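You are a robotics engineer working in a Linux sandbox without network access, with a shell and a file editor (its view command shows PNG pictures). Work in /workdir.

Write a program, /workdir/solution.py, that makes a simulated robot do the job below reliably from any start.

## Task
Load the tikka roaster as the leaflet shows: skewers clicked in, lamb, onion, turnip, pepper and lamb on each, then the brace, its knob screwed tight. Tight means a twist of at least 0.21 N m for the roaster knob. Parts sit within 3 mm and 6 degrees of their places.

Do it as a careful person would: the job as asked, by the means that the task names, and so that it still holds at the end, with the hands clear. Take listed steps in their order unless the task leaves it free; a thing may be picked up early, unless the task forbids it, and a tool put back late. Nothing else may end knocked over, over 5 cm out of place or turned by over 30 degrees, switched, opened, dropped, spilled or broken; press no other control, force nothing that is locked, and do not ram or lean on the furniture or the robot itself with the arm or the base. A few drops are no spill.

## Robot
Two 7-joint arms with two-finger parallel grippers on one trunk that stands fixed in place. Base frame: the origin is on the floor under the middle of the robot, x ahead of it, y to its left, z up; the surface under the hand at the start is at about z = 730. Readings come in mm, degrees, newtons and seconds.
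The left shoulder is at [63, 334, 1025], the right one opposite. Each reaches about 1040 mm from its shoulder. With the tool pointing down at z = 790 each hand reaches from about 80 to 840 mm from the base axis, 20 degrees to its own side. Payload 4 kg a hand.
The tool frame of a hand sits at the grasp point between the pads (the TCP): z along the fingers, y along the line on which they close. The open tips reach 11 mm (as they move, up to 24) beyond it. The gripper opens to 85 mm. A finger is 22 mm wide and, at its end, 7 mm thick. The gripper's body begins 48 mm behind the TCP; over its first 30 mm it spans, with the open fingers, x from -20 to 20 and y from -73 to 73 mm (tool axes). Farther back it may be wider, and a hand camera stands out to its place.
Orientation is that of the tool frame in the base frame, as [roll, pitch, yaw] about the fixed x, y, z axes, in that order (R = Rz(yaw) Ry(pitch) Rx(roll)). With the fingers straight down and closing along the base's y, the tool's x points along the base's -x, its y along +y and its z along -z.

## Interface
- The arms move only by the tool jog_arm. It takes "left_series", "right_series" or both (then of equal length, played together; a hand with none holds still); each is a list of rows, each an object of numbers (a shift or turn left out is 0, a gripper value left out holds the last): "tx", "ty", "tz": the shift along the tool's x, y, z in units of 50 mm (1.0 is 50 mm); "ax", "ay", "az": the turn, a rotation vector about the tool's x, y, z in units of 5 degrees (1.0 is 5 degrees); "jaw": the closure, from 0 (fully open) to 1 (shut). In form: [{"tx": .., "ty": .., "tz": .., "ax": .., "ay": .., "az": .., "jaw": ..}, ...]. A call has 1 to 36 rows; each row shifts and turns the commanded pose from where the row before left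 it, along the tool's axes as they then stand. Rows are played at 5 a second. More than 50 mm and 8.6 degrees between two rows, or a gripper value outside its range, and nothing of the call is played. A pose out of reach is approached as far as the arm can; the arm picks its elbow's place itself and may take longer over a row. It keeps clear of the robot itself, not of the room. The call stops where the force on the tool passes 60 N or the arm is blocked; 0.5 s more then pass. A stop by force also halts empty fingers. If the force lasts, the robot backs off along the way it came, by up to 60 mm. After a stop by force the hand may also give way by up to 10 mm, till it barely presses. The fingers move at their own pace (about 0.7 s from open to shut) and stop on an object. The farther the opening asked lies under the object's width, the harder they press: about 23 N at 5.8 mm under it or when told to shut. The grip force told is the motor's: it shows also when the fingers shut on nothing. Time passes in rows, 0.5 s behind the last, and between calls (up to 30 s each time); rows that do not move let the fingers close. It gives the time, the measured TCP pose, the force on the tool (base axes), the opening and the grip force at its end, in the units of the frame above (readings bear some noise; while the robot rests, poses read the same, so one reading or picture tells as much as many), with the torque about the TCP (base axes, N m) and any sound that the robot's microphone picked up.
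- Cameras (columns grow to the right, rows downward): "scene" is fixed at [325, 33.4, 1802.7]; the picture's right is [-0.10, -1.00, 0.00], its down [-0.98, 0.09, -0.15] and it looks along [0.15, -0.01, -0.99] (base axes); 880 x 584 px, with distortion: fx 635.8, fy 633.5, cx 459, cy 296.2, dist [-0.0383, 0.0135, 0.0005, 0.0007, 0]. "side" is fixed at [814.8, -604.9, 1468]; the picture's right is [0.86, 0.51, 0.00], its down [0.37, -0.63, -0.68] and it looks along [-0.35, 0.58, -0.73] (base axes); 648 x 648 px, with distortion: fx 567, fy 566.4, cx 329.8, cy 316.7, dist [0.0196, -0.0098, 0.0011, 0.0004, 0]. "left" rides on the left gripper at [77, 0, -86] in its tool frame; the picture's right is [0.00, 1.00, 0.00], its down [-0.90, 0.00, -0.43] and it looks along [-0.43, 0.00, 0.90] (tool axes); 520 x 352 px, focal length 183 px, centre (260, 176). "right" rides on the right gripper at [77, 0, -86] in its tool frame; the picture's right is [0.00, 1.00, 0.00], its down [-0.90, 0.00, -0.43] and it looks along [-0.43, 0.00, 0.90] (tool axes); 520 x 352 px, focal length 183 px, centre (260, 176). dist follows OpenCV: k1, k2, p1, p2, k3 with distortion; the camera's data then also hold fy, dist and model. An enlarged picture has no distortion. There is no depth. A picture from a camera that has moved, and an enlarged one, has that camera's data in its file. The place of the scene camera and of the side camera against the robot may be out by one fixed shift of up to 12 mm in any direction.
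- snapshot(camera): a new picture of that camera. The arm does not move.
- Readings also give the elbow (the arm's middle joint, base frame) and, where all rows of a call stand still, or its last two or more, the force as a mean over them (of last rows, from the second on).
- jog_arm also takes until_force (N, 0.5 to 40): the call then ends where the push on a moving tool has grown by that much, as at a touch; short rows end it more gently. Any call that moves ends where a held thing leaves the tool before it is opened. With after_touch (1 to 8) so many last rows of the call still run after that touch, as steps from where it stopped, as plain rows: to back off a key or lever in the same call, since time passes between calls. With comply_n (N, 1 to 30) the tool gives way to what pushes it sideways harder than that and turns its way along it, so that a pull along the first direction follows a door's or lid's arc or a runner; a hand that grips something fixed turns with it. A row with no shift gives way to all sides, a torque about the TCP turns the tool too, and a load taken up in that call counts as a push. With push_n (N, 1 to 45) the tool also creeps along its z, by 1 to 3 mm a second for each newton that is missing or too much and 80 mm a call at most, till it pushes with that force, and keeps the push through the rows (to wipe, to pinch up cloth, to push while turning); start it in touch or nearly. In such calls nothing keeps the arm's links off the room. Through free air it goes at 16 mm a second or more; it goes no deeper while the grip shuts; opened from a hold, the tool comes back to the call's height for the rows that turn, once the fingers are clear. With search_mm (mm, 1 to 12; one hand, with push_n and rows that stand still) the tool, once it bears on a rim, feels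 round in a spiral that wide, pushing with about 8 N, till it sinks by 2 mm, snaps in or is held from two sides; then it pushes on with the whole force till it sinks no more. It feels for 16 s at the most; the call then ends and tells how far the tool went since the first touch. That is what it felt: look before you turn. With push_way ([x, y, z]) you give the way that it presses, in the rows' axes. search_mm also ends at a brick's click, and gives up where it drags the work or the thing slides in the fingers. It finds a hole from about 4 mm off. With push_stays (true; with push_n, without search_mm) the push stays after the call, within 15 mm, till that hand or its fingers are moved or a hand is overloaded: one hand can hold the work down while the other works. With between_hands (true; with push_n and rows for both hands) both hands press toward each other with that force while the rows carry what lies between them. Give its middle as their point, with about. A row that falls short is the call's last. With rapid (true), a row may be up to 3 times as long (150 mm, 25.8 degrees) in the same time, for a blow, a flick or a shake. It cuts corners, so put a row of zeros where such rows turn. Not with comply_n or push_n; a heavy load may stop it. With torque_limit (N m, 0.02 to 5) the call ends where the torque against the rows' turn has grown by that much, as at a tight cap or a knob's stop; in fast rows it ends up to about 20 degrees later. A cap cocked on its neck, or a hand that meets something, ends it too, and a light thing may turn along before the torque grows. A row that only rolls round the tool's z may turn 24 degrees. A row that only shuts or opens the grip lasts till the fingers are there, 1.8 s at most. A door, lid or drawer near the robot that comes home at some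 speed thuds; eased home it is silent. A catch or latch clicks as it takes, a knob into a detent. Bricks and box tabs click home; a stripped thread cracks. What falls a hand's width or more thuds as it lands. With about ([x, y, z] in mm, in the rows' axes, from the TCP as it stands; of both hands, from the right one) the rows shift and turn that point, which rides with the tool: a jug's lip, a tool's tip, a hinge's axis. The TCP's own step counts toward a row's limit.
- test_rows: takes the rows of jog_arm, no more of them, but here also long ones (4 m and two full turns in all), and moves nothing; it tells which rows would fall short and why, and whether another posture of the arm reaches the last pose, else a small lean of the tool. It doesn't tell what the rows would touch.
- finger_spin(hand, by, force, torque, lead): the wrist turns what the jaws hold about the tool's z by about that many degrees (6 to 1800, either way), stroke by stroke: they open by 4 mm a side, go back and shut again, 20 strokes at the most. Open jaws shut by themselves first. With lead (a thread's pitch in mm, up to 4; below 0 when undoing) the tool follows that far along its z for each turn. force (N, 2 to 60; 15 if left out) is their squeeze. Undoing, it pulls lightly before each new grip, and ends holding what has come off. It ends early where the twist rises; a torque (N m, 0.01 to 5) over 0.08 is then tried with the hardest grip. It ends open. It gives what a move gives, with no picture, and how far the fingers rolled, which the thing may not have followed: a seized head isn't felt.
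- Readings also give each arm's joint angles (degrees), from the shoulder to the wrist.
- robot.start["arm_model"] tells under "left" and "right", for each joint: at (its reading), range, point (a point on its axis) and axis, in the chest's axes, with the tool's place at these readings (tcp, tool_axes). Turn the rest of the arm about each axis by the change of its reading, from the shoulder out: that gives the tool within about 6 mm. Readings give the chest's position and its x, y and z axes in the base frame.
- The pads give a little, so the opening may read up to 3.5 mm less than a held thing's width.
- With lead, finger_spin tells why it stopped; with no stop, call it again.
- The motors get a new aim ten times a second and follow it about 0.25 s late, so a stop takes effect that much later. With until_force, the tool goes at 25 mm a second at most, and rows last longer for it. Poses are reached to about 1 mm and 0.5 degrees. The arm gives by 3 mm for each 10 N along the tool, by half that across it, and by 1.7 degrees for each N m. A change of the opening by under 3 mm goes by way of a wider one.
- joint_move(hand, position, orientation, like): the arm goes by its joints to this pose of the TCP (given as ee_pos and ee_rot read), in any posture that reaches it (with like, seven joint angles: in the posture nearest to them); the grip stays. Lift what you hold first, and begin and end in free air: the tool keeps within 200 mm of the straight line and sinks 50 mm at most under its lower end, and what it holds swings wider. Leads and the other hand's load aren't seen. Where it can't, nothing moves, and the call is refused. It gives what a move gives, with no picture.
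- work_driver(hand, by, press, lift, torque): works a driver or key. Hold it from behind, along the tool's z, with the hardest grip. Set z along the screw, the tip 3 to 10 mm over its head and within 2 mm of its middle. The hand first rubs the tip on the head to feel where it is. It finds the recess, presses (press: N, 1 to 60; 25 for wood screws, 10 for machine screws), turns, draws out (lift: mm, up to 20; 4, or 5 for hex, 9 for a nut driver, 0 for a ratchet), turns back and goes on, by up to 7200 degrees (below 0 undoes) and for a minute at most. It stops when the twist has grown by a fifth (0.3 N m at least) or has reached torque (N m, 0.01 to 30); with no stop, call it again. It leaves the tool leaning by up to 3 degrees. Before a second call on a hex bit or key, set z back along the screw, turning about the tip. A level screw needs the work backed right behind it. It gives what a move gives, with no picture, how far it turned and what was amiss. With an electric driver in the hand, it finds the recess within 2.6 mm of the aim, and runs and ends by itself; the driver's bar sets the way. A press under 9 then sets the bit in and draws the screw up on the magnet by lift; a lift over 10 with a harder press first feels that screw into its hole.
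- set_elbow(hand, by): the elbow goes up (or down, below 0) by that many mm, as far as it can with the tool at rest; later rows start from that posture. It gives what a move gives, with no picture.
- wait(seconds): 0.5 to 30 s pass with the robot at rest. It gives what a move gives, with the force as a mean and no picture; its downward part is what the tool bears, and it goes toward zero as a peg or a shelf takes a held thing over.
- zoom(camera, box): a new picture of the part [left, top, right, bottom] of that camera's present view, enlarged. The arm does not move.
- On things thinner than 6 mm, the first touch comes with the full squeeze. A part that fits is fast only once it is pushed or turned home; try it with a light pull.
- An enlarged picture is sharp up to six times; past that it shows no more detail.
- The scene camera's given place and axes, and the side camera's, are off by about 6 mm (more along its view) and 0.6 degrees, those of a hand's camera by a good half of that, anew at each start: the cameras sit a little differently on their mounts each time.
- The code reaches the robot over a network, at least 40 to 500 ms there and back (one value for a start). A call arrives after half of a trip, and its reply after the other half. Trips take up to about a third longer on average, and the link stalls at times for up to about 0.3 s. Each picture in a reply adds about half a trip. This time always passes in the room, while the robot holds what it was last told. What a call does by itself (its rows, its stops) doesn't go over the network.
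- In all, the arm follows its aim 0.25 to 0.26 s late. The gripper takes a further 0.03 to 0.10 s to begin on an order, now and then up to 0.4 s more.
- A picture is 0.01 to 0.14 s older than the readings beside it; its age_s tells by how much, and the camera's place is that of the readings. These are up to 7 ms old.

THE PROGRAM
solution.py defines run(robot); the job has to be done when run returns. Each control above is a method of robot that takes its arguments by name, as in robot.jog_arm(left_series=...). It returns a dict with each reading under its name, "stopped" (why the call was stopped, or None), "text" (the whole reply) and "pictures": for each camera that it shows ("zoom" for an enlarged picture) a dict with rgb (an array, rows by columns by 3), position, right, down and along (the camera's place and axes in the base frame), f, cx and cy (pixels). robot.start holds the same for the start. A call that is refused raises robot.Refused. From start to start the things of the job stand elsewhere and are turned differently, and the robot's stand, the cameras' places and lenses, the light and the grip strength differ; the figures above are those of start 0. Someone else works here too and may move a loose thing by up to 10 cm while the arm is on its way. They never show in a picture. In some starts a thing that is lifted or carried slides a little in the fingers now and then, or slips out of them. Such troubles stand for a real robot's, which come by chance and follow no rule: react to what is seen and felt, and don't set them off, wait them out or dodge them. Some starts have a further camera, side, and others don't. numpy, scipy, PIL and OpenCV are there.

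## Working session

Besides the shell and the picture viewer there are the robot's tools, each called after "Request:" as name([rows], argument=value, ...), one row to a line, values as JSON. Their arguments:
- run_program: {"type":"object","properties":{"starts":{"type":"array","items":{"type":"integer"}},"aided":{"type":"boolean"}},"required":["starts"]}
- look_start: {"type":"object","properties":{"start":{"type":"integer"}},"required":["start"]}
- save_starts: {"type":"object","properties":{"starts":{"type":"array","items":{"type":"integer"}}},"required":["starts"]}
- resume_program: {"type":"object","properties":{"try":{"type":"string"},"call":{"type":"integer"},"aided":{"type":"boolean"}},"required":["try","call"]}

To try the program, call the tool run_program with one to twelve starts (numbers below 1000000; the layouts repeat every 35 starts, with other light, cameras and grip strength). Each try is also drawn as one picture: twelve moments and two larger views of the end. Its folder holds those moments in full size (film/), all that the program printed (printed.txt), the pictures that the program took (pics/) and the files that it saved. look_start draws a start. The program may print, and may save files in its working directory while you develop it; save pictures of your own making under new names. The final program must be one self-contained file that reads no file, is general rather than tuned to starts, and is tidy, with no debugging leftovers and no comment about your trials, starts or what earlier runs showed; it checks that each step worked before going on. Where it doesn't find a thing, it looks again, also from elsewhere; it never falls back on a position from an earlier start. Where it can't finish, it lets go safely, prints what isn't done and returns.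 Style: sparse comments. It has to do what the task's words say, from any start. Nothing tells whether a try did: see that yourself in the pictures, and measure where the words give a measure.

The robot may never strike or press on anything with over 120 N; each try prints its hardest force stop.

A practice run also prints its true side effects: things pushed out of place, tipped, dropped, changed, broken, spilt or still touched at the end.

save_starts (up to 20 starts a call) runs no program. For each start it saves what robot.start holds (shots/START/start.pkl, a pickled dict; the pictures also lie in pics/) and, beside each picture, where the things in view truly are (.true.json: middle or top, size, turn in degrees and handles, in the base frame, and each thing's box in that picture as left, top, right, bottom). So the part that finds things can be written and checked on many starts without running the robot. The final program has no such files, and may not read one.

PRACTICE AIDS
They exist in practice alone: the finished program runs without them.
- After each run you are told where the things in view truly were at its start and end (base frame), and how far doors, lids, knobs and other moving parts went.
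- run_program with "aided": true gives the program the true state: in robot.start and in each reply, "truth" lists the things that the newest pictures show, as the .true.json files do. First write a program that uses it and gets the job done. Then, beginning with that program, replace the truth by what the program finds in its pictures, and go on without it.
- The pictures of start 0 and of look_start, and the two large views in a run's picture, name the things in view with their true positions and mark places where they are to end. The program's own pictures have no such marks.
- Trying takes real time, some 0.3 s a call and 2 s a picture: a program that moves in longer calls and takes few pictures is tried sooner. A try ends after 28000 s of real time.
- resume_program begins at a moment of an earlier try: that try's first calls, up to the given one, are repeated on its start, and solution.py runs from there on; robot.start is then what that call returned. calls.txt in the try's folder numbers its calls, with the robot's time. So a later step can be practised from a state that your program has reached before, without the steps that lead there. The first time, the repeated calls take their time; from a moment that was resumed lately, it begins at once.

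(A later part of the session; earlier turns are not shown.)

Request:
run_program(starts=[0,2,3,4,5,6,7,9,11,13,14,15], aided=true)

```text
start 0: the program ran to its end; ended at 518 s after 270 calls; force stops 0; side effects: none; picture: runs/024_start0/film.png
truly, at the start (base frame, mm): roaster base middle [570.0, 80.0, 815.0], turned -90.0 degrees; pierced lamb piece middle [551.0, 186.0, 746.0], turned -168.0 degrees; pierced lamb piece middle [481.0, 407.0, 752.0], turned -137.0 degrees; pierced lamb piece middle [555.0, 320.0, 752.0], turned -94.0 degrees; pierced onion piece middle [425.0, -210.0, 738.0], turned -45.0 degrees; pierced onion piece middle [311.0, -163.0, 738.0], turned -173.0 degrees; pierced onion piece middle [387.0, 199.0, 738.0], turned 138.0 degrees; pierced turnip piece middle [637.0, -295.0, 740.0], turned 175.0 degrees; pierced turnip piece middle [370.0, -48.0, 740.0], turned -120.0 degrees; pierced turnip piece middle [595.0, -52.0, 749.0], turned 170.0 degrees; pierced pepper piece middle [375.0, 70.0, 737.0], turned -163.0 degrees; pierced pepper piece middle [762.0, -281.0, 737.0], turned -62.0 degrees; pierced pepper piece middle [394.0, -135.0, 737.0], turned -63.0 degrees; pierced lamb piece middle [425.0, 317.0, 743.0], turned 166.0 degrees; pierced lamb piece middle [715.0, 120.0, 743.0], turned 99.0 degrees; pierced lamb piece middle [898.0, 296.0, 743.0], turned -24.0 degrees
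truly, at the end (base frame, mm): roaster base middle [570.0, 80.0, 815.0], turned -90.0 degrees; pierced lamb piece middle [551.0, 186.0, 746.0], turned -169.0 degrees; pierced lamb piece middle [481.0, 407.0, 752.0], turned -137.0 degrees; pierced lamb piece middle [555.0, 320.0, 752.0], turned -94.0 degrees; pierced onion piece middle [425.0, -210.0, 738.0], turned -45.0 degrees; pierced onion piece middle [311.0, -163.0, 738.0], turned -173.0 degrees; pierced onion piece middle [387.0, 199.0, 738.0], turned 138.0 degrees; pierced turnip piece middle [637.0, -295.0, 740.0], turned 175.0 degrees; pierced turnip piece middle [370.0, -48.0, 740.0], turned -120.0 degrees; pierced turnip piece middle [595.0, -52.0, 749.0], turned 170.0 degrees; pierced pepper piece middle [375.0, 70.0, 737.0], turned -163.0 degrees; pierced pepper piece middle [762.0, -281.0, 737.0], turned -62.0 degrees; pierced pepper piece middle [394.0, -135.0, 737.0], turned -63.0 degrees; pierced lamb piece middle [425.0, 317.0, 743.0], turned 166.0 degrees; pierced lamb piece middle [715.0, 120.0, 743.0], turned 99.0 degrees; pierced lamb piece middle [898.0, 296.0, 743.0], turned -24.0 degrees

start 2: the program ran to its end; ended at 1001 s after 471 calls; force stops 0; side effects: none; picture: runs/024_start2/film.png
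truly, at the start (base frame, mm): roaster base middle [570.0, 130.0, 815.0], turned -90.0 degrees; pierced lamb piece middle [508.0, 361.0, 752.0], turned 12.0 degrees; pierced lamb piece middle [341.0, 316.0, 743.0], turned -135.0 degrees; pierced lamb piece middle [709.0, 482.0, 743.0], turned 148.0 degrees; pierced onion piece middle [716.0, 99.0, 738.0], turned 45.0 degrees; pierced onion piece middle [620.0, -244.0, 738.0], turned 40.0 degrees; pierced onion piece middle [515.0, -76.0, 747.0], turned 74.0 degrees; pierced turnip piece middle [675.0, -116.0, 747.0], turned 49.0 degrees; pierced turnip piece middle [721.0, 8.0, 740.0], turned -154.0 degrees; pierced turnip piece middle [538.0, -246.0, 740.0], turned 85.0 degrees; pierced pepper piece middle [351.0, 19.0, 737.0], turned 174.0 degrees; pierced pepper piece middle [404.0, 148.0, 737.0], turned -159.0 degrees; pierced pepper piece middle [386.0, -245.0, 737.0], turned 52.0 degrees; pierced lamb piece middle [529.0, 279.0, 752.0], turned 72.0 degrees; pierced lamb piece middle [423.0, 388.0, 743.0], turned 66.0 degrees; pierced lamb piece middle [602.0, 340.0, 752.0], turned -115.0 degrees
truly, at the end (base frame, mm): roaster base middle [570.0, 130.0, 815.0], turned -90.0 degrees; pierced lamb piece middle [508.0, 361.0, 752.0], turned 12.0 degrees; pierced lamb piece middle [341.0, 316.0, 743.0], turned -135.0 degrees; pierced lamb piece middle [709.0, 482.0, 743.0], turned 148.0 degrees; pierced onion piece middle [716.0, 99.0, 738.0], turned 45.0 degrees; pierced onion piece middle [620.0, -244.0, 738.0], turned 40.0 degrees; pierced onion piece middle [515.0, -75.0, 747.0], turned 74.0 degrees; pierced turnip piece middle [675.0, -116.0, 747.0], turned 49.0 degrees; pierced turnip piece middle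 [721.0, 8.0, 740.0], turned -154.0 degrees; pierced turnip piece middle [538.0, -246.0, 740.0], turned 85.0 degrees; pierced pepper piece middle [350.0, 19.0, 737.0], turned 174.0 degrees; pierced pepper piece middle [404.0, 148.0, 737.0], turned -159.0 degrees; pierced pepper piece middle [386.0, -245.0, 737.0], turned 52.0 degrees; pierced lamb piece middle [529.0, 279.0, 752.0], turned 72.0 degrees; pierced lamb piece middle [423.0, 388.0, 743.0], turned 66.0 degrees; pierced lamb piece middle [602.0, 340.0, 752.0], turned -115.0 degrees

start 3: the program ran to its end; ended at 1001 s after 619 calls; force stops 0; side effects: none; picture: runs/024_start3/film.png
truly, at the start (base frame, mm): roaster base middle [557.0, 74.0, 815.0], turned -93.0 degrees; pierced lamb piece middle [580.0, 357.0, 752.0], turned -140.0 degrees; pierced lamb piece middle [675.0, 434.0, 743.0], turned 80.0 degrees; pierced lamb piece middle [340.0, 348.0, 743.0], turned 127.0 degrees; pierced onion piece middle [654.0, -103.0, 747.0], turned -26.0 degrees; pierced onion piece middle [643.0, -172.0, 747.0], turned 153.0 degrees; pierced onion piece middle [536.0, -267.0, 744.0], turned 177.0 degrees; pierced turnip piece middle [364.0, -202.0, 740.0], turned -57.0 degrees; pierced turnip piece middle [343.0, -87.0, 740.0], turned 81.0 degrees; pierced turnip piece middle [700.0, 129.0, 740.0], turned -78.0 degrees; pierced pepper piece middle [349.0, 80.0, 737.0], turned 176.0 degrees; pierced pepper piece middle [505.0, -154.0, 746.0], turned -88.0 degrees; pierced pepper piece middle [413.0, -14.0, 737.0], turned -10.0 degrees; pierced lamb piece middle [407.0, 243.0, 743.0], turned 64.0 degrees; pierced lamb piece middle [646.0, 310.0, 743.0], turned -169.0 degrees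; pierced lamb piece middle [402.0, 182.0, 743.0], turned 170.0 degrees
truly, at the end (base frame, mm): roaster base middle [557.0, 74.0, 815.0], turned -93.0 degrees; pierced lamb piece middle [580.0, 357.0, 752.0], turned -140.0 degrees; pierced lamb piece middle [675.0, 434.0, 743.0], turned 80.0 degrees; pierced lamb piece middle [340.0, 348.0, 743.0], turned 127.0 degrees; pierced onion piece middle [654.0, -103.0, 747.0], turned -26.0 degrees; pierced onion piece middle [643.0, -172.0, 747.0], turned 153.0 degrees; pierced onion piece middle [536.0, -267.0, 744.0], turned 177.0 degrees; pierced turnip piece middle [364.0, -202.0, 740.0], turned -57.0 degrees; pierced turnip piece middle [343.0, -87.0, 740.0], turned 81.0 degrees; pierced turnip piece middle [700.0, 129.0, 740.0], turned -78.0 degrees; pierced pepper piece middle [349.0, 80.0, 737.0], turned 176.0 degrees; pierced pepper piece middle [505.0, -154.0, 746.0], turned -88.0 degrees; pierced pepper piece middle [414.0, -14.0, 737.0], turned -10.0 degrees; pierced lamb piece middle [407.0, 243.0, 743.0], turned 64.0 degrees; pierced lamb piece middle [646.0, 310.0, 743.0], turned -169.0 degrees; pierced lamb piece middle [402.0, 182.0, 743.0], turned 170.0 degrees

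start 4: the program ran to its end; ended at 305 s after 171 calls; force stops 0; side effects: none; picture: runs/024_start4/film.png
truly, at the start (base frame, mm): roaster base middle [566.0, 84.0, 815.0], turned -86.0 degrees; pierced lamb piece middle [354.0, 295.0, 743.0], turned -149.0 degrees; pierced lamb piece middle [725.0, 176.0, 743.0], turned 109.0 degrees; pierced lamb piece middle [851.0, 302.0, 743.0], turned -11.0 degrees; pierced onion piece middle [815.0, -291.0, 738.0], turned -68.0 degrees; pierced onion piece middle [710.0, -41.0, 738.0], turned -116.0 degrees; pierced onion piece middle [402.0, -164.0, 738.0], turned -142.0 degrees; pierced turnip piece middle [486.0, -307.0, 745.0], turned 158.0 degrees; pierced turnip piece middle [706.0, 49.0, 740.0], turned 31.0 degrees; pierced turnip piece middle [395.0, 80.0, 740.0], turned 136.0 degrees; pierced pepper piece middle [369.0, -234.0, 737.0], turned 121.0 degrees; pierced pepper piece middle [504.0, -187.0, 746.0], turned -89.0 degrees; pierced pepper piece middle [505.0, -119.0, 746.0], turned -12.0 degrees; pierced lamb piece middle [327.0, 212.0, 743.0], turned 109.0 degrees; pierced lamb piece middle [487.0, 432.0, 743.0], turned 173.0 degrees; pierced lamb piece middle [728.0, 399.0, 743.0], turned 6.0 degrees
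truly, at the end (base frame, mm): roaster base middle [566.0, 84.0, 815.0], turned -86.0 degrees; pierced lamb piece middle [354.0, 295.0, 743.0], turned -149.0 degrees; pierced lamb piece middle [725.0, 176.0, 743.0], turned 109.0 degrees; pierced lamb piece middle [851.0, 302.0, 743.0], turned -11.0 degrees; pierced onion piece middle [815.0, -291.0, 738.0], turned -68.0 degrees; pierced onion piece middle [710.0, -41.0, 738.0], turned -116.0 degrees; pierced onion piece middle [402.0, -164.0, 738.0], turned -142.0 degrees; pierced turnip piece middle [486.0, -307.0, 745.0], turned 158.0 degrees; pierced turnip piece middle [706.0, 49.0, 740.0], turned 31.0 degrees; pierced turnip piece middle [395.0, 80.0, 740.0], turned 136.0 degrees; pierced pepper piece middle [369.0, -234.0, 737.0], turned 121.0 degrees; pierced pepper piece middle [504.0, -187.0, 746.0], turned -89.0 degrees; pierced pepper piece middle [505.0, -119.0, 746.0], turned -12.0 degrees; pierced lamb piece middle [327.0, 212.0, 743.0], turned 109.0 degrees; pierced lamb piece middle [487.0, 432.0, 743.0], turned 173.0 degrees; pierced lamb piece middle [728.0, 399.0, 743.0], turned 6.0 degrees

start 5: the program ran to its end; ended at 296 s after 158 calls; force stops 0; side effects: tikka skewer2 is still touched; picture: runs/024_start5/film.png
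truly, at the start (base frame, mm): roaster base middle [570.0, 80.0, 815.0], turned -90.0 degrees; pierced lamb piece middle [458.0, 420.0, 747.0], turned -24.0 degrees; pierced lamb piece middle [367.0, 301.0, 743.0], turned 89.0 degrees; pierced lamb piece middle [349.0, 96.0, 743.0], turned -120.0 degrees; pierced onion piece middle [538.0, -235.0, 747.0], turned -78.0 degrees; pierced onion piece middle [582.0, -102.0, 747.0], turned -66.0 degrees; pierced onion piece middle [661.0, -235.0, 747.0], turned -160.0 degrees; pierced turnip piece middle [707.0, -45.0, 740.0], turned 92.0 degrees; pierced turnip piece middle [698.0, 91.0, 740.0], turned -86.0 degrees; pierced turnip piece middle [691.0, -143.0, 745.0], turned -81.0 degrees; pierced pepper piece middle [404.0, -108.0, 737.0], turned -91.0 degrees; pierced pepper piece middle [759.0, -282.0, 737.0], turned 140.0 degrees; pierced pepper piece middle [497.0, -87.0, 746.0], turned -11.0 degrees; pierced lamb piece middle [580.0, 236.0, 752.0], turned -156.0 degrees; pierced lamb piece middle [379.0, -20.0, 743.0], turned -27.0 degrees; pierced lamb piece middle [432.0, 295.0, 743.0], turned 8.0 degrees
truly, at the end (base frame, mm): roaster base middle [570.0, 80.0, 815.0], turned -90.0 degrees; pierced lamb piece middle [458.0, 420.0, 747.0], turned -24.0 degrees; pierced lamb piece middle [367.0, 301.0, 743.0], turned 89.0 degrees; pierced lamb piece middle [349.0, 96.0, 743.0], turned -120.0 degrees; pierced onion piece middle [538.0, -235.0, 747.0], turned -78.0 degrees; pierced onion piece middle [582.0, -102.0, 747.0], turned -66.0 degrees; pierced onion piece middle [661.0, -235.0, 747.0], turned -160.0 degrees; pierced turnip piece middle [707.0, -45.0, 740.0], turned 92.0 degrees; pierced turnip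 piece middle [698.0, 91.0, 740.0], turned -86.0 degrees; pierced turnip piece middle [691.0, -143.0, 745.0], turned -81.0 degrees; pierced pepper piece middle [404.0, -108.0, 737.0], turned -91.0 degrees; pierced pepper piece middle [759.0, -282.0, 737.0], turned 140.0 degrees; pierced pepper piece middle [497.0, -87.0, 746.0], turned -11.0 degrees; pierced lamb piece middle [580.0, 236.0, 752.0], turned -156.0 degrees; pierced lamb piece middle [379.0, -20.0, 743.0], turned -27.0 degrees; pierced lamb piece middle [432.0, 295.0, 743.0], turned 8.0 degrees

start 6: the program ran to its end; ended at 933 s after 402 calls; force stops 0; side effects: none; picture: runs/024_start6/film.png
truly, at the start (base frame, mm): roaster base middle [563.0, 77.0, 815.0], turned -88.0 degrees; pierced lamb piece middle [404.0, 297.0, 743.0], turned -122.0 degrees; pierced lamb piece middle [647.0, 331.0, 743.0], turned 120.0 degrees; pierced lamb piece middle [503.0, 257.0, 752.0], turned -53.0 degrees; pierced onion piece middle [410.0, 5.0, 738.0], turned -14.0 degrees; pierced onion piece middle [334.0, -50.0, 738.0], turned 24.0 degrees; pierced onion piece middle [807.0, -265.0, 738.0], turned 46.0 degrees; pierced turnip piece middle [581.0, -235.0, 749.0], turned -162.0 degrees; pierced turnip piece middle [566.0, -151.0, 749.0], turned 117.0 degrees; pierced turnip piece middle [639.0, 269.0, 745.0], turned -59.0 degrees; pierced pepper piece middle [502.0, -213.0, 746.0], turned 174.0 degrees; pierced pepper piece middle [368.0, -185.0, 737.0], turned -59.0 degrees; pierced pepper piece middle [405.0, 180.0, 737.0], turned 46.0 degrees; pierced lamb piece middle [496.0, 426.0, 752.0], turned -176.0 degrees; pierced lamb piece middle [566.0, 270.0, 752.0], turned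 -166.0 degrees; pierced lamb piece middle [658.0, 420.0, 743.0], turned -131.0 degrees
truly, at the end (base frame, mm): roaster base middle [563.0, 77.0, 815.0], turned -88.0 degrees; pierced lamb piece middle [404.0, 297.0, 743.0], turned -122.0 degrees; pierced lamb piece middle [647.0, 331.0, 743.0], turned 120.0 degrees; pierced lamb piece middle [503.0, 257.0, 752.0], turned -53.0 degrees; pierced onion piece middle [410.0, 5.0, 738.0], turned -14.0 degrees; pierced onion piece middle [334.0, -50.0, 738.0], turned 24.0 degrees; pierced onion piece middle [807.0, -265.0, 738.0], turned 46.0 degrees; pierced turnip piece middle [581.0, -235.0, 749.0], turned -162.0 degrees; pierced turnip piece middle [566.0, -151.0, 749.0], turned 117.0 degrees; pierced turnip piece middle [639.0, 269.0, 745.0], turned -59.0 degrees; pierced pepper piece middle [502.0, -213.0, 746.0], turned 174.0 degrees; pierced pepper piece middle [368.0, -185.0, 737.0], turned -59.0 degrees; pierced pepper piece middle [405.0, 180.0, 737.0], turned 46.0 degrees; pierced lamb piece middle [496.0, 426.0, 752.0], turned -176.0 degrees; pierced lamb piece middle [566.0, 270.0, 752.0], turned -166.0 degrees; pierced lamb piece middle [658.0, 420.0, 743.0], turned -131.0 degrees

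start 7: the program ran to its end; ended at 291 s after 158 calls; force stops 0; side effects: none; picture: runs/024_start7/film.png
truly, at the start (base frame, mm): roaster base middle [570.0, 80.0, 815.0], turned -90.0 degrees; pierced lamb piece middle [737.0, 125.0, 743.0], turned -163.0 degrees; pierced lamb piece middle [572.0, 218.0, 752.0], turned -1.0 degrees; pierced lamb piece middle [654.0, 439.0, 743.0], turned -156.0 degrees; pierced onion piece middle [428.0, -246.0, 738.0], turned -84.0 degrees; pierced onion piece middle [537.0, -295.0, 738.0], turned 12.0 degrees; pierced onion piece middle [573.0, -213.0, 747.0], turned -28.0 degrees; pierced turnip piece middle [341.0, 72.0, 740.0], turned 7.0 degrees; pierced turnip piece middle [683.0, -293.0, 740.0], turned -85.0 degrees; pierced turnip piece middle [557.0, -91.0, 749.0], turned 166.0 degrees; pierced pepper piece middle [431.0, -56.0, 737.0], turned 111.0 degrees; pierced pepper piece middle [769.0, -285.0, 737.0], turned 15.0 degrees; pierced pepper piece middle [708.0, 64.0, 737.0], turned 13.0 degrees; pierced lamb piece middle [385.0, 259.0, 743.0], turned -53.0 degrees; pierced lamb piece middle [595.0, 281.0, 752.0], turned 77.0 degrees; pierced lamb piece middle [309.0, 272.0, 743.0], turned -164.0 degrees
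truly, at the end (base frame, mm): roaster base middle [570.0, 80.0, 815.0], turned -90.0 degrees; pierced lamb piece middle [737.0, 125.0, 743.0], turned -163.0 degrees; pierced lamb piece middle [572.0, 218.0, 752.0], turned -1.0 degrees; pierced lamb piece middle [654.0, 439.0, 743.0], turned -156.0 degrees; pierced onion piece middle [428.0, -246.0, 738.0], turned -84.0 degrees; pierced onion piece middle [537.0, -295.0, 738.0], turned 12.0 degrees; pierced onion piece middle [573.0, -213.0, 747.0], turned -28.0 degrees; pierced turnip piece middle [341.0, 72.0, 740.0], turned 7.0 degrees; pierced turnip piece middle [683.0, -293.0, 740.0], turned -85.0 degrees; pierced turnip piece middle [557.0, -91.0, 749.0], turned 166.0 degrees; pierced pepper piece middle [431.0, -56.0, 737.0], turned 111.0 degrees; pierced pepper piece middle [769.0, -285.0, 737.0], turned 15.0 degrees; pierced pepper piece middle [708.0, 64.0, 737.0], turned 13.0 degrees; pierced lamb piece middle [385.0, 259.0, 743.0], turned -53.0 degrees; pierced lamb piece middle [595.0, 281.0, 752.0], turned 77.0 degrees; pierced lamb piece middle [309.0, 272.0, 743.0], turned -164.0 degrees

start 9: the program ran to its end; ended at 1011 s after 483 calls; force stops 0; side effects: none; picture: runs/024_start9/film.png
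truly, at the start (base frame, mm): roaster base middle [565.0, 86.0, 815.0], turned 3.0 degrees; pierced lamb piece middle [721.0, 30.0, 743.0], turned -178.0 degrees; pierced lamb piece middle [538.0, 248.0, 752.0], turned -129.0 degrees; pierced lamb piece middle [711.0, 432.0, 743.0], turned 81.0 degrees; pierced onion piece middle [602.0, -289.0, 738.0], turned -102.0 degrees; pierced onion piece middle [867.0, -275.0, 738.0], turned 107.0 degrees; pierced onion piece middle [393.0, -90.0, 738.0], turned -108.0 degrees; pierced turnip piece middle [687.0, -270.0, 745.0], turned -108.0 degrees; pierced turnip piece middle [725.0, 135.0, 740.0], turned -130.0 degrees; pierced turnip piece middle [328.0, 70.0, 740.0], turned 129.0 degrees; pierced pepper piece middle [497.0, -223.0, 746.0], turned 176.0 degrees; pierced pepper piece middle [384.0, -302.0, 737.0], turned 61.0 degrees; pierced pepper piece middle [393.0, 44.0, 737.0], turned 33.0 degrees; pierced lamb piece middle [386.0, 287.0, 743.0], turned 37.0 degrees; pierced lamb piece middle [474.0, 205.0, 747.0], turned -12.0 degrees; pierced lamb piece middle [376.0, 178.0, 743.0], turned -29.0 degrees
truly, at the end (base frame, mm): roaster base middle [565.0, 86.0, 815.0], turned 3.0 degrees; pierced lamb piece middle [721.0, 30.0, 743.0], turned -178.0 degrees; pierced lamb piece middle [538.0, 248.0, 752.0], turned -129.0 degrees; pierced lamb piece middle [711.0, 432.0, 743.0], turned 81.0 degrees; pierced onion piece middle [602.0, -289.0, 738.0], turned -102.0 degrees; pierced onion piece middle [867.0, -275.0, 738.0], turned 107.0 degrees; pierced onion piece middle [393.0, -90.0, 738.0], turned -108.0 degrees; pierced turnip piece middle [687.0, -270.0, 745.0], turned -108.0 degrees; pierced turnip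 piece middle [725.0, 135.0, 740.0], turned -130.0 degrees; pierced turnip piece middle [328.0, 70.0, 740.0], turned 129.0 degrees; pierced pepper piece middle [497.0, -223.0, 746.0], turned 176.0 degrees; pierced pepper piece middle [384.0, -302.0, 737.0], turned 61.0 degrees; pierced pepper piece middle [393.0, 44.0, 737.0], turned 33.0 degrees; pierced lamb piece middle [386.0, 287.0, 743.0], turned 37.0 degrees; pierced lamb piece middle [474.0, 205.0, 747.0], turned -12.0 degrees; pierced lamb piece middle [376.0, 178.0, 743.0], turned -29.0 degrees

start 11: the program ran to its end; ended at 280 s after 157 calls; force stops 0; side effects: none; picture: runs/024_start11/film.png
truly, at the start (base frame, mm): roaster base middle [617.0, 89.0, 815.0], turned 177.0 degrees; pierced lamb piece middle [478.0, 456.0, 743.0], turned 87.0 degrees; pierced lamb piece middle [364.0, 331.0, 743.0], turned -35.0 degrees; pierced lamb piece middle [356.0, 202.0, 743.0], turned 156.0 degrees; pierced onion piece middle [566.0, -295.0, 738.0], turned 21.0 degrees; pierced onion piece middle [388.0, 50.0, 738.0], turned -144.0 degrees; pierced onion piece middle [608.0, -187.0, 747.0], turned 95.0 degrees; pierced turnip piece middle [650.0, -252.0, 749.0], turned -155.0 degrees; pierced turnip piece middle [471.0, -296.0, 740.0], turned -81.0 degrees; pierced turnip piece middle [597.0, -108.0, 749.0], turned 179.0 degrees; pierced pepper piece middle [402.0, -161.0, 737.0], turned -70.0 degrees; pierced pepper piece middle [497.0, -155.0, 746.0], turned -88.0 degrees; pierced pepper piece middle [358.0, -39.0, 737.0], turned -5.0 degrees; pierced lamb piece middle [471.0, -51.0, 752.0], turned 101.0 degrees; pierced lamb piece middle [486.0, 370.0, 752.0], turned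 75.0 degrees; pierced lamb piece middle [538.0, 362.0, 752.0], turned -174.0 degrees
truly, at the end (base frame, mm): roaster base middle [617.0, 89.0, 815.0], turned 177.0 degrees; pierced lamb piece middle [478.0, 456.0, 743.0], turned 87.0 degrees; pierced lamb piece middle [364.0, 331.0, 743.0], turned -35.0 degrees; pierced lamb piece middle [356.0, 202.0, 743.0], turned 156.0 degrees; pierced onion piece middle [566.0, -295.0, 738.0], turned 21.0 degrees; pierced onion piece middle [388.0, 50.0, 738.0], turned -144.0 degrees; pierced onion piece middle [608.0, -187.0, 747.0], turned 95.0 degrees; pierced turnip piece middle [650.0, -252.0, 749.0], turned -155.0 degrees; pierced turnip piece middle [471.0, -296.0, 740.0], turned -81.0 degrees; pierced turnip piece middle [597.0, -108.0, 749.0], turned 179.0 degrees; pierced pepper piece middle [402.0, -161.0, 737.0], turned -70.0 degrees; pierced pepper piece middle [497.0, -155.0, 746.0], turned -88.0 degrees; pierced pepper piece middle [358.0, -39.0, 737.0], turned -5.0 degrees; pierced lamb piece middle [471.0, -51.0, 752.0], turned 101.0 degrees; pierced lamb piece middle [486.0, 370.0, 752.0], turned 75.0 degrees; pierced lamb piece middle [538.0, 362.0, 752.0], turned -174.0 degrees

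start 13: the program ran to its end; ended at 316 s after 188 calls; force stops 0; side effects: none; picture: runs/024_start13/film.png
truly, at the start (base frame, mm): roaster base middle [570.0, 80.0, 815.0], turned -90.0 degrees; pierced lamb piece middle [817.0, 340.0, 743.0], turned -140.0 degrees; pierced lamb piece middle [705.0, 425.0, 743.0], turned 14.0 degrees; pierced lamb piece middle [530.0, 272.0, 752.0], turned -85.0 degrees; pierced onion piece middle [335.0, 5.0, 738.0], turned -132.0 degrees; pierced onion piece middle [514.0, -152.0, 747.0], turned 95.0 degrees; pierced onion piece middle [561.0, -301.0, 738.0], turned 117.0 degrees; pierced turnip piece middle [708.0, 77.0, 740.0], turned 127.0 degrees; pierced turnip piece middle [536.0, -54.0, 749.0], turned -147.0 degrees; pierced turnip piece middle [727.0, 141.0, 740.0], turned 0.0 degrees; pierced pepper piece middle [374.0, -134.0, 737.0], turned -129.0 degrees; pierced pepper piece middle [718.0, 15.0, 737.0], turned -25.0 degrees; pierced pepper piece middle [401.0, 177.0, 737.0], turned -13.0 degrees; pierced lamb piece middle [377.0, 423.0, 743.0], turned 109.0 degrees; pierced lamb piece middle [519.0, 330.0, 752.0], turned -26.0 degrees; pierced lamb piece middle [442.0, 438.0, 743.0], turned -104.0 degrees
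truly, at the end (base frame, mm): roaster base middle [570.0, 80.0, 815.0], turned -90.0 degrees; pierced lamb piece middle [817.0, 340.0, 743.0], turned -140.0 degrees; pierced lamb piece middle [705.0, 425.0, 743.0], turned 14.0 degrees; pierced lamb piece middle [530.0, 272.0, 752.0], turned -85.0 degrees; pierced onion piece middle [335.0, 5.0, 738.0], turned -132.0 degrees; pierced onion piece middle [514.0, -152.0, 747.0], turned 95.0 degrees; pierced onion piece middle [561.0, -301.0, 738.0], turned 117.0 degrees; pierced turnip piece middle [708.0, 77.0, 740.0], turned 127.0 degrees; pierced turnip piece middle [536.0, -54.0, 749.0], turned -147.0 degrees; pierced turnip piece middle [727.0, 141.0, 740.0], turned 0.0 degrees; pierced pepper piece middle [374.0, -134.0, 737.0], turned -129.0 degrees; pierced pepper piece middle [718.0, 15.0, 737.0], turned -25.0 degrees; pierced pepper piece middle [401.0, 177.0, 737.0], turned -13.0 degrees; pierced lamb piece middle [377.0, 423.0, 743.0], turned 109.0 degrees; pierced lamb piece middle [519.0, 330.0, 752.0], turned -26.0 degrees; pierced lamb piece middle [442.0, 438.0, 743.0], turned -104.0 degrees

start 14: the program ran to its end; ended at 304 s after 175 calls; force stops 0; side effects: none; picture: runs/024_start14/film.png
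truly, at the start (base frame, mm): roaster base middle [587.0, 87.0, 815.0], turned -90.0 degrees; pierced lamb piece middle [363.0, 104.0, 743.0], turned 151.0 degrees; pierced lamb piece middle [494.0, 270.0, 752.0], turned 11.0 degrees; pierced lamb piece middle [608.0, 425.0, 747.0], turned 114.0 degrees; pierced onion piece middle [368.0, -17.0, 738.0], turned -24.0 degrees; pierced onion piece middle [408.0, -202.0, 738.0], turned 149.0 degrees; pierced onion piece middle [428.0, 59.0, 738.0], turned -155.0 degrees; pierced turnip piece middle [375.0, -116.0, 740.0], turned -18.0 degrees; pierced turnip piece middle [423.0, 126.0, 740.0], turned -41.0 degrees; pierced turnip piece middle [636.0, -271.0, 745.0], turned 11.0 degrees; pierced pepper piece middle [497.0, -223.0, 746.0], turned 176.0 degrees; pierced pepper piece middle [706.0, -51.0, 737.0], turned 21.0 degrees; pierced pepper piece middle [497.0, -87.0, 746.0], turned -11.0 degrees; pierced lamb piece middle [699.0, 216.0, 743.0], turned 94.0 degrees; pierced lamb piece middle [373.0, 288.0, 743.0], turned -20.0 degrees; pierced lamb piece middle [633.0, 367.0, 743.0], turned 177.0 degrees
truly, at the end (base frame, mm): roaster base middle [587.0, 87.0, 815.0], turned -90.0 degrees; pierced lamb piece middle [363.0, 104.0, 743.0], turned 151.0 degrees; pierced lamb piece middle [494.0, 270.0, 752.0], turned 11.0 degrees; pierced lamb piece middle [608.0, 425.0, 747.0], turned 114.0 degrees; pierced onion piece middle [368.0, -17.0, 738.0], turned -24.0 degrees; pierced onion piece middle [408.0, -202.0, 738.0], turned 149.0 degrees; pierced onion piece middle [428.0, 59.0, 738.0], turned -155.0 degrees; pierced turnip piece middle [375.0, -116.0, 740.0], turned -18.0 degrees; pierced turnip piece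 middle [423.0, 126.0, 740.0], turned -41.0 degrees; pierced turnip piece middle [636.0, -271.0, 745.0], turned 11.0 degrees; pierced pepper piece middle [497.0, -223.0, 746.0], turned 176.0 degrees; pierced pepper piece middle [706.0, -51.0, 737.0], turned 21.0 degrees; pierced pepper piece middle [497.0, -87.0, 746.0], turned -11.0 degrees; pierced lamb piece middle [699.0, 216.0, 743.0], turned 94.0 degrees; pierced lamb piece middle [373.0, 288.0, 743.0], turned -20.0 degrees; pierced lamb piece middle [633.0, 367.0, 743.0], turned 177.0 degrees

start 15: the program ran to its end; ended at 356 s after 179 calls; force stops 0; side effects: none; picture: runs/024_start15/film.png
truly, at the start (base frame, mm): roaster base middle [570.0, 80.0, 815.0], turned -90.0 degrees; pierced lamb piece middle [384.0, -16.0, 743.0], turned -130.0 degrees; pierced lamb piece middle [610.0, 351.0, 752.0], turned 101.0 degrees; pierced lamb piece middle [411.0, 177.0, 743.0], turned 1.0 degrees; pierced onion piece middle [711.0, -275.0, 738.0], turned 69.0 degrees; pierced onion piece middle [533.0, -84.0, 747.0], turned -68.0 degrees; pierced onion piece middle [639.0, 216.0, 747.0], turned -144.0 degrees; pierced turnip piece middle [574.0, -252.0, 749.0], turned -119.0 degrees; pierced turnip piece middle [776.0, -266.0, 740.0], turned 0.0 degrees; pierced turnip piece middle [437.0, -79.0, 745.0], turned 98.0 degrees; pierced pepper piece middle [278.0, -31.0, 737.0], turned -33.0 degrees; pierced pepper piece middle [361.0, -287.0, 737.0], turned 114.0 degrees; pierced pepper piece middle [392.0, 65.0, 737.0], turned 108.0 degrees; pierced lamb piece middle [592.0, 450.0, 743.0], turned -142.0 degrees; pierced lamb piece middle [723.0, 13.0, 743.0], turned -78.0 degrees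; pierced lamb piece middle [413.0, 380.0, 743.0], turned 31.0 degrees
truly, at the end (base frame, mm): roaster base middle [570.0, 80.0, 815.0], turned -90.0 degrees; pierced lamb piece middle [384.0, -16.0, 743.0], turned -130.0 degrees; pierced lamb piece middle [610.0, 351.0, 752.0], turned 101.0 degrees; pierced lamb piece middle [411.0, 177.0, 743.0], turned 1.0 degrees; pierced onion piece middle [711.0, -275.0, 738.0], turned 69.0 degrees; pierced onion piece middle [533.0, -84.0, 747.0], turned -68.0 degrees; pierced onion piece middle [639.0, 216.0, 747.0], turned -144.0 degrees; pierced turnip piece middle [574.0, -252.0, 749.0], turned -119.0 degrees; pierced turnip piece middle [776.0, -266.0, 740.0], turned 0.0 degrees; pierced turnip piece middle [437.0, -79.0, 745.0], turned 98.0 degrees; pierced pepper piece middle [278.0, -31.0, 737.0], turned -33.0 degrees; pierced pepper piece middle [361.0, -287.0, 737.0], turned 114.0 degrees; pierced pepper piece middle [392.0, 65.0, 737.0], turned 108.0 degrees; pierced lamb piece middle [592.0, 450.0, 743.0], turned -142.0 degrees; pierced lamb piece middle [723.0, 13.0, 743.0], turned -78.0 degrees; pierced lamb piece middle [413.0, 380.0, 743.0], turned 31.0 degrees
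```

```bash
cd /workdir; cat > dev/lg.sh <<'E'
#!/bin/bash
# lg.sh run start [n]
grep -E ">>>|CHOOSE|FORCED|found|tighten|CRASH|END|PUTDOWN|LETGO|REFUSED|enter|Error|follow (sk|.* 2 )|watch" /workdir/runs/$1_start$2/log.txt | sed -E 's/ +/ /g; s/Trying again: //; s/side \[.*F \[/F [/' | cut -c1-135 | head -${3:-40}
E
chmod +x dev/lg.sh; for s in 0 5 15; do echo == $s; dev/lg.sh 024 $s; done; for s in 4 7 11 13 14; do echo == $s; dev/lg.sh 024 $s | grep -E "FORCED|found|>>>|follow"; done
```

```text
== 0
 79.1 48 CHOOSE Skewer [ 730.6 -116.1 761.7] doubt 0.00 lean 0 left 3
 116.4 66 FORCED DROP skewer [455.6 77.7 965.3]
 117.7 67 >>> the skewer left the fingers.
 142.1 83 found FallenSkewer[382 20 732]0.7 Skewer[ 728 -166 762]0.0 Skewer[ 725 -216 762]0.0 pic 24 20s
 142.1 83 CHOOSE Skewer [ 728. -166. 761.7] doubt 0.00 lean 0 left 3
 192.9 108 enter skewer True r [512.2 79.4 868.8] h30 t20 want 0 got 0.4 F [-0.5 -0.1 0.2] sq 20
 197.8 112 CHOOSE Skewer [ 725.4 -215.9 761.7] doubt 0.00 lean 0 left 2
 240.6 136 enter skewer True r [597.2 29.3 868.5] h75 t20 want 0 got 0.3 F [-1.4 -0.3 0. ] sq 20
 245.5 140 CHOOSE FallenSkewer [426.2 53.1 736. ] doubt 0.74 lean 94 left 1
 254.5 146 >>> the skewer isn't where it was seen.
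 285.4 159 found FallenSkewer[384 20 733]1.1 pic 45 25s
 312.8 180 CHOOSE FallenSkewer [424.4 53.5 736.1] doubt 0.88 lean 95 left 1
 340.3 189 >>> the skewer isn't where it was seen.
 379.6 206 found FallenSkewer[384 20 736]1.4 pic 65 26s
 409.7 228 CHOOSE FallenSkewer [424.9 51.8 736.6] doubt 1.13 lean 96 left 1
 472.6 248 watching 1.0 r [ 320.4 18.8 1125. ] h-75 t-45 holder [ 451.5 198.2 1009.3] h-44 t55
 484.1 254 follow skewer 2 SLID d [2. 0. 0.] turn [-0. -3.1 0. ] [] pic 86
 505.2 264 enter skewer True l [584.5 142.3 806.3] h-45 t52 want 0 got 0.1 F [ 0.6 1. -0.3] sq 21
 518.0 270 >>> The roaster is loaded and its knob is tight.
 518.0 270 END real 456
== 5
 83.1 48 CHOOSE Skewer [ 732. -218. 761.7] doubt 0.00 lean 0 left 3
 120.7 66 FORCED DROP skewer [499.6 -50. 964.9]
 122.0 67 >>> the skewer left the fingers.
 151.5 83 found FallenSkewer[447 38 733]0.7 Skewer[ 732 -168 762]0.0 Skewer[ 732 -118 762]0.0 pic 24 32s
 151.5 83 CHOOSE Skewer [ 732. -168. 761.7] doubt 0.00 lean 0 left 3
 205.9 109 enter skewer True r [597.4 30.1 868.7] h75 t20 want 0 got 0.3 F [-2.7 -0.4 1.1] sq 22
 211.5 113 CHOOSE Skewer [ 732. -118. 761.7] doubt 0.00 lean 0 left 2
 257.3 138 enter skewer True r [512. 78.2 867.5] h45 t20 want 0 got 0.4 F [-1.1 0. 1.9] sq 23
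 262.4 142 CHOOSE FallenSkewer [444.7 -17. 739. ] doubt 0.73 lean 97 left 1
 295.5 157 PUTDOWN skewer
 295.5 157 watching 1.8 l [ 655.2 111.6 1065.8] h75 t-45 holder [446.7 33.3 983.9] h88 t-6
 295.5 158 CRASH Traceback (most recent call last):
 def _(f,s,arm): L('PUTDOWN',arm.load.kind); return f(s,arm)
 self.go(watcher, plan.path)
ValueError: attempt to get argmin of an empty sequence
 295.5 158 END real 288
== 15
 78.8 48 CHOOSE Skewer [ 729.2 -173.7 761.7] doubt 0.00 lean 0 left 3
 116.3 66 FORCED DROP skewer [580.6 22. 944.6]
 117.6 67 >>> the skewer left the fingers.
 139.7 81 found FallenSkewer[512 -19 762]0.3 Skewer[ 724 -120 762]0.0 Skewer[719 -70 762]0.0 pic 24 24s
 139.7 81 CHOOSE FallenSkewer [553.3 14.8 748.7] doubt 0.35 lean 76 left 3
 190.1 97 watching 0.7 l [ 414.4 -172.1 1125.8] h150 t-45 holder [ 613.2 -80.3 1040.7] h105 t55
 223.3 107 follow skewer 2 SLID d [ 1.5 -0. -0.1] turn [-0. 0.3 0. ] [] pic 33
 243.6 117 enter skewer True r [600.7 24.8 836.2] h106 t56 want 0 got 2.5 F [-2.5 -0.9 1.2] sq 17
 248.9 121 CHOOSE Skewer [ 724.4 -120.1 761.7] doubt 0.00 lean 0 left 2
 295.3 146 enter skewer True r [511.9 77.7 867.4] h45 t20 want 0 got 0.1 F [ 0.3 -1.5 1.1] sq 18
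 300.9 150 CHOOSE Skewer [719.2 -70.4 761.7] doubt 0.00 lean 0 left 1
 343.5 173 enter skewer True r [595.3 126.3 868.6] h45 t20 want 0 got -0.2 F [ 1.1 -0.1 0.6] sq 18
 355.5 179 >>> The roaster is loaded and its knob is tight.
 355.5 179 END real 335
== 4
 117.3 66 FORCED DROP skewer [500.1 -65.2 965.8]
 118.5 67 >>> the skewer left the fingers.
 147.2 83 found Skewer[501 -65 756]0.6 Skewer[ 736 -164 762]0.0 Skewer[ 736 -114 762]0.0 pic 24 31s
 304.8 171 >>> The roaster is loaded and its knob is tight.
== 7
 123.6 68 FORCED DROP skewer [598.7 30.7 932.9]
 125.0 69 >>> the skewer left the fingers.
 148.2 83 found Skewer[598 31 766]0.0 Skewer[ 733 -147 762]0.0 Skewer[730 -97 762]0.0 pic 24 39s
 175.7 97 >>> this skewer stood in a socket and only had to be clicked in.
 290.6 158 >>> The roaster is loaded and its knob is tight.
== 11
 119.6 66 FORCED DROP skewer [567.1 62.5 870.6]
 120.9 67 >>> the skewer left the fingers.
 143.3 82 found Skewer[567 63 767]0.2 Skewer[ 728 -190 762]0.0 Skewer[ 723 -140 762]0.0 pic 24 22s
 170.3 97 >>> this skewer stood in a socket and only had to be clicked in.
 279.5 157 >>> The roaster is loaded and its knob is tight.
== 13
 109.2 65 FORCED DROP skewer [445.7 116.9 964.1]
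 110.3 66 >>> the skewer left the fingers.
 132.8 80 found Skewer[446 117 758]0.8 Skewer[ 718 -100 762]0.0 Skewer[713 -50 762]0.0 pic 24 28s
 316.5 188 >>> The roaster is loaded and its knob is tight.
== 14
 110.0 66 FORCED DROP skewer [616.5 36.9 896.9]
 111.1 67 >>> the skewer left the fingers.
 132.9 82 found FallenSkewer[628 22 822]0.2 Skewer[ 736 -166 762]0.0 Skewer[ 733 -116 762]0.0 pic 24 18s
 178.7 105 follow skewer 2 SLID d [ 3.4 0. -3.2] turn [ 0. 0.9 -0. ] [] pic 33
 304.1 175 >>> The roaster is loaded and its knob is tight.
```

```bash
cd /workdir; for s in 2 6 9; do echo == $s; dev/lg.sh 024 $s 45; done
```

```text
== 2
 100.3 50 CHOOSE Skewer [ 736. -164. 761.7] doubt 0.00 lean 0 left 3
 142.1 67 FORCED DROP skewer [542.1 -64.6 965.2]
 143.5 68 >>> the skewer left the fingers.
 170.4 82 found FallenSkewer[630 -39 745]0.7 FallenSkewer[577 -54 749]0.8 Skewer[ 735 -114 762]0.0 Skewer[735 -64 762]0.0 pic 24 20s
 170.4 82 CHOOSE Skewer [ 735.1 -114.1 761.7] doubt 0.00 lean 0 left 3
 225.8 106 enter skewer True r [597.3 78.8 868.3] h75 t20 want 0 got 0.6 F [-0.4 -1.8 0.9] sq 35
 231.5 110 CHOOSE Skewer [735.1 -64.1 761.7] doubt 0.00 lean 0 left 2
 282.4 134 enter skewer True r [512.4 128. 868.1] h45 t20 want 0 got 0.4 F [0.1 0.1 0.2] sq 36
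 288.2 138 CHOOSE FallenSkewer [576.9 -54.1 749.5] doubt 0.69 lean 95 left 1
 329.6 153 PUTDOWN skewer
 329.6 153 watching 0.6 l [ 486.9 128.4 1056.7] h75 t-45 holder [608.2 -43.5 973.2] h16 t-5
 343.7 159 follow skewer 2 SLID d [-0.3 0. -0.1] turn [-0. 0. 0.] [] pic 47
 367.0 170 CHOOSE FallenSkewer [357.1 4. 754.8] doubt 0.62 lean 95 left 1
 421.2 189 >>> the skewer left the fingers.
 422.9 190 CHOOSE FallenSkewer [524.2 -68.6 752.9] doubt 0.76 lean 94 left 1
 438.6 197 >>> the skewer isn't where it was seen.
 513.2 239 found FallenSkewer[379 29 732]0.9 pic 67 21s
 545.9 260 CHOOSE FallenSkewer [ 524.7 -428.6 739.6] doubt 0.85 lean 91 left 1
 594.4 274 >>> a finger met something beside the skewer.
 717.1 338 found FallenSkewer[576 11 738]0.9 pic 111 23s
 717.1 338 CHOOSE FallenSkewer [631.4 12.9 738.8] doubt 0.85 lean 90 left 1
 743.4 346 >>> the skewer isn't where it was seen.
 777.5 360 found FallenSkewer[379 31 738]0.7 pic 118 24s
 777.5 360 CHOOSE FallenSkewer [420.5 -5.5 744.1] doubt 0.71 lean 97 left 1
 822.3 376 PUTDOWN skewer
 822.3 376 watching 0.6 l [ 566.2 149.7 1070.5] h90 t-45 holder [387. 24.4 981.7] h139 t-19
 844.2 386 follow skewer 2 SLID d [8. 0. 1.6] turn [ 0. 0.2 -0. ] [] pic 127
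 895.5 420 CHOOSE FallenSkewer [441.1 -41.8 739.9] doubt 0.75 lean 94 left 1
 916.5 426 >>> the skewer isn't where it was seen.
 983.0 465 found pic 155 26s
1000.6 471 CRASH Traceback (most recent call last):
 p=f(s,kind); L('CHOOSE',type(p).__name__,p.at,'doubt %.2f lean %.0f'%(s.scene.doubt(p),lean(p.pose)),'left',len(s.roaster.lacking()));
 if ST['t']>LIMIT: raise TimeoutError
TimeoutError
1000.6 471 END real 799
== 6
 94.9 48 CHOOSE Skewer [ 735.2 -114.3 761.7] doubt 0.00 lean 0 left 3
 136.8 66 FORCED DROP skewer [569.2 70.7 964.6]
 138.3 67 >>> the skewer left the fingers.
 163.6 81 found FallenSkewer[614 -32 763]0.2 Skewer[ 730 -164 762]0.0 Skewer[ 725 -214 762]0.0 pic 24 34s
 163.6 81 CHOOSE FallenSkewer [580.6 9.4 748.9] doubt 0.20 lean 76 left 3
 219.6 99 watching 0.9 l [ 374.5 5.5 1152.3] h-135 t-30 holder [ 568.3 -66.3 1037.8] h92 t65
 232.2 105 follow skewer 2 SLID d [-0.7 0. 1.8] turn [-0. -0.2 -0. ] [] pic 33
 256.0 115 enter skewer True r [592.5 21.4 837.5] h92 t65 want 0 got 0.2 F [ 0.5 -0.1 -0.4] sq 19
 262.3 119 CHOOSE Skewer [ 730. -164. 761.7] doubt 0.00 lean 0 left 2
 303.8 138 >>> the skewer left the fingers.
 330.2 153 found Skewer[507 75 766]0.1 Skewer[ 725 -214 762]0.0 pic 42 25s
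 330.2 153 CHOOSE Skewer [507. 75. 766.] doubt 0.13 lean 0 left 2
 367.1 169 >>> this skewer stood in a socket and only had to be clicked in.
 370.0 170 CHOOSE Skewer [ 724.8 -213.7 761.7] doubt 0.00 lean 0 left 1
 402.1 187 >>> the skewer left the fingers.
 428.3 201 found FallenSkewer[537 -52 743]0.5 FallenSkewer[591 -40 737]0.6 pic 54 22s
 428.3 201 CHOOSE FallenSkewer [580.7 -85.1 747.1] doubt 0.53 lean 94 left 1
 511.8 225 PUTDOWN skewer
 511.8 225 watching 0.8 l [ 665.8 134.5 1072. ] h105 t-45 holder [539.3 -45.3 987.3] h142 t-9
 528.6 231 follow skewer 2 SLID d [ 0.1 -0. -1. ] turn [0. 1. 0.] [] pic 63
 550.6 240 CHOOSE FallenSkewer [535.8 -39.1 735.9] doubt 0.59 lean 89 left 1
 564.1 247 >>> the skewer isn't where it was seen.
 596.7 270 CHOOSE FallenSkewer [414.5 53.8 740.4] doubt 0.77 lean 95 left 1
 609.8 276 >>> the skewer isn't where it was seen.
 653.3 292 found pic 82 29s
 688.3 313 CHOOSE FallenSkewer [415. 47.8 740.6] doubt 0.91 lean 95 left 1
 725.0 324 >>> the skewer isn't where it was seen.
 771.9 341 found FallenSkewer[361 45 736]1.4 pic 102 30s
 806.1 362 CHOOSE FallenSkewer [415.8 48.1 740.3] doubt 1.22 lean 97 left 1
 878.0 382 watching 1.0 r [ 269.6 57.9 1125.3] h-90 t-45 holder [ 440. 191.6 1008.2] h-43 t55
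 896.1 388 follow skewer 2 SLID d [-0.7 0. 2.5] turn [0. 0.6 0. ] [] pic 123
 918.4 396 enter skewer True l [574.2 140.2 807.3] h-43 t55 want 0 got -0.3 F [ 0.5 -1.4 0.8] sq 19
 932.9 402 >>> The roaster is loaded and its knob is tight.
 932.9 402 END real 762
== 9
 86.1 48 CHOOSE Skewer [ 728.6 -133.9 761.7] doubt 0.00 lean 0 left 3
 123.5 65 FORCED DROP skewer [550. 8.9 960.1]
 124.9 66 >>> the skewer left the fingers.
 149.0 80 found FallenSkewer[579 83 741]-0.1 Skewer[724 -81 762]0.0 Skewer[721 -31 762]0.0 pic 24 21s
 149.0 80 CHOOSE FallenSkewer [551.6 35. 743.3] doubt -0.08 lean 93 left 3
 205.8 100 watching 0.6 r [ 627. -114.8 1125. ] h-90 t-45 holder [ 425.5 -4.7 1048.1] h32 t55
 218.3 106 follow skewer 2 d [0. 0. 0.] turn [0. 0. 0.] [] pic 33
 244.8 117 enter skewer False l [549.9 17.8 845.7] h33 t55 want 0 got -3.2 F [ 0.1 -0.6 -0.4] sq 19
 244.8 117 >>> The skewer didn't go in; looking again.
 254.1 121 watching 0.6 r [ 627.3 -115.9 1125.8] h-90 t-45 holder [ 426. -6. 1049.] h33 t55
 266.6 127 follow skewer 2 d [0. 0. 0.] turn [0. 0. 0.] [] pic 37
 291.5 136 enter skewer False l [550.3 17.9 845.7] h34 t55 want 0 got -3.2 F [ 0. -0.2 -0.8] sq 19
 291.5 136 >>> The skewer didn't go in; looking again.
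 298.8 139 watching 0.6 r [ 626.8 -116.1 1124.6] h-90 t-45 holder [ 425.7 -6.4 1047.8] h34 t55
 311.1 145 follow skewer 2 d [0. 0. 0.] turn [0. 0. 0.] [] pic 41
 337.6 156 enter skewer False l [549.8 18. 845.7] h33 t55 want 0 got -4.2 F [ 0.5 -0.5 -1.1] sq 19
 337.6 156 >>> The skewer didn't go in; looking again.
 346.1 160 watching 0.6 r [ 628.1 -116.4 1125.3] h-90 t-45 holder [ 426.6 -6.4 1048.4] h34 t55
 358.6 166 follow skewer 2 d [0. 0. 0.] turn [0. 0. 0.] [] pic 45
 383.9 176 enter skewer False l [551.4 19. 845.7] h33 t55 want 0 got -3.9 F [-0.6 -0.2 -1.1] sq 19
 383.9 176 >>> The skewer didn't go in; looking again.
 392.3 180 watching 0.6 r [ 626.9 -117.3 1124.5] h-90 t-45 holder [ 425.5 -7.3 1047.6] h34 t55
 404.7 186 follow skewer 2 d [0. 0. 0.] turn [0. 0. 0.] [] pic 49
 431.3 197 enter skewer False l [548.1 17. 845.7] h33 t55 want 0 got -4.1 F [ 1.2 -0.4 0.1] sq 18
 431.3 197 >>> The skewer didn't go in; looking again.
 439.6 201 watching 0.6 r [ 626.5 -116.4 1124.9] h-90 t-45 holder [ 425.1 -6.6 1048. ] h33 t55
 452.2 207 follow skewer 2 d [0. 0. 0.] turn [0. 0. 0.] [] pic 53
 476.2 216 enter skewer False l [553.2 20. 845.7] h33 t55 want 0 got -0.6 F [ 0.6 -0.1 0.3] sq 19
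 476.2 216 >>> The skewer didn't go in; looking again.
 484.6 220 watching 0.6 r [ 627.1 -117.5 1124.8] h-90 t-45 holder [ 425.7 -7.6 1047.9] h33 t55
 497.1 226 follow skewer 2 d [0. 0. 0.] turn [0. 0. 0.] [] pic 57
 523.5 237 enter skewer False l [546.5 15.8 845.7] h33 t55 want 0 got -2.8 F [ 0.2 -0.4 -0.6] sq 18
 523.5 237 >>> The skewer didn't go in; looking again.
 528.2 239 >>> the skewer couldn't be fitted from this grip.
 528.2 239 PUTDOWN skewer
 528.2 239 watching 0.7 r [ 710. -137.3 1124.8] h-105 t-45 holder [ 546.5 15.9 1048. ] h33 t55
 541.9 245 follow skewer 2 SLID d [25.2 0. 24.2] turn [ 0.1 -24.8 -0. ] [] pic 61
 561.0 249 LETGO skewer
 593.8 264 found Skewer[724 -81 762]0.0 Skewer[721 -31 762]0.0 pic 62 18s
 631.5 288 CHOOSE Skewer [724. -84. 761.7] doubt 0.00 lean 0 left 3
 698.3 314 enter skewer True r [567.5 28.1 868.3] h63 t20 want 0 got -0.0 F [ 0.3 -0.3 0.8] sq 18
 703.7 318 CHOOSE Skewer [721.4 -34.1 761.7] doubt 0.00 lean 0 left 2
 752.2 343 enter skewer True r [611.3 115.4 867.9] h48 t20 want 0 got 0.2 F [-0.2 0. 0.9] sq 18
 857.7 406 found pic 116 21s
 887.4 427 CHOOSE FallenSkewer [671.9 -83.3 736.3] doubt 0.90 lean 79 left 1
```

```bash
cd /workdir; for s in 3; do echo == $s; dev/lg.sh 024 $s 70; done
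```

```text
== 3
 76.2 48 CHOOSE Skewer [ 728.6 -100.1 761.7] doubt 0.00 lean 0 left 3
 116.2 67 FORCED DROP skewer [426. -20.3 964.1]
 117.4 68 >>> the skewer left the fingers.
 133.8 81 found FallenSkewer[522 -39 739]0.8 FallenSkewer[566 -46 740]0.8 Skewer[ 726 -150 762]0.0 Skewer[ 723 -200 762]0.0 pic 24 16s
 133.8 81 CHOOSE Skewer [ 726. -150. 761.7] doubt 0.00 lean 0 left 3
 184.6 106 enter skewer True r [498.5 74.9 868.8] h27 t20 want 0 got 0.0 F [-2.4 -0.9 1.6] sq 42
 189.4 110 CHOOSE Skewer [ 723.4 -199.9 761.7] doubt 0.00 lean 0 left 2
 234.7 136 enter skewer True r [582.6 23.8 869.4] h72 t12 want 0 got 0.2 F [ 0.7 -0.8 0.4] sq 42
 239.5 140 CHOOSE FallenSkewer [468.5 -28.3 740.4] doubt 0.76 lean 91 left 1
 268.0 154 >>> the fingers missed the skewer.
 270.8 155 CHOOSE FallenSkewer [468.6 -29.8 743.5] doubt 0.80 lean 89 left 1
 299.9 170 >>> the fingers missed the skewer.
 390.2 230 found FallenSkewer[483 -34 741]0.7 FallenSkewer[522 -40 738]1.3 pic 74 23s
 390.2 230 CHOOSE FallenSkewer [428.6 -24.4 739.9] doubt 0.75 lean 89 left 1
 427.2 245 >>> the fingers missed the skewer.
 535.7 328 found FallenSkewer[483 -27 741]1.0 FallenSkewer[523 -37 739]1.4 pic 118 28s
 535.7 328 CHOOSE FallenSkewer [430. -12.8 741. ] doubt 1.02 lean 90 left 1
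 579.5 344 >>> the fingers missed the skewer.
 667.9 404 found pic 150 23s
 727.1 449 CHOOSE FallenSkewer [619.8 145.2 783.1] doubt 0.88 lean 9 left 1
 743.0 455 >>> the skewer isn't where it was seen.
 763.2 467 found pic 181 21s
 793.4 490 CHOOSE FallenSkewer [ 519.1 -361.2 757.9] doubt 0.64 lean 102 left 1
 812.5 498 >>> the skewer isn't where it was seen.
 832.3 510 found FallenSkewer[526 -26 735]1.3 pic 200 18s
 890.7 544 found pic 216 22s
 951.2 589 CHOOSE FallenSkewer [619.4 145.5 782.8] doubt 1.09 lean 9 left 1
 970.5 595 >>> the skewer isn't where it was seen.
1000.7 619 CRASH Traceback (most recent call last):
 p=f(s,kind); L('CHOOSE',type(p).__name__,p.at,'doubt %.2f lean %.0f'%(s.scene.doubt(p),lean(p.pose)),'left',len(s.roaster.lacking()));
 if ST['t']>LIMIT: raise TimeoutError
TimeoutError
1000.7 619 END real 927
```

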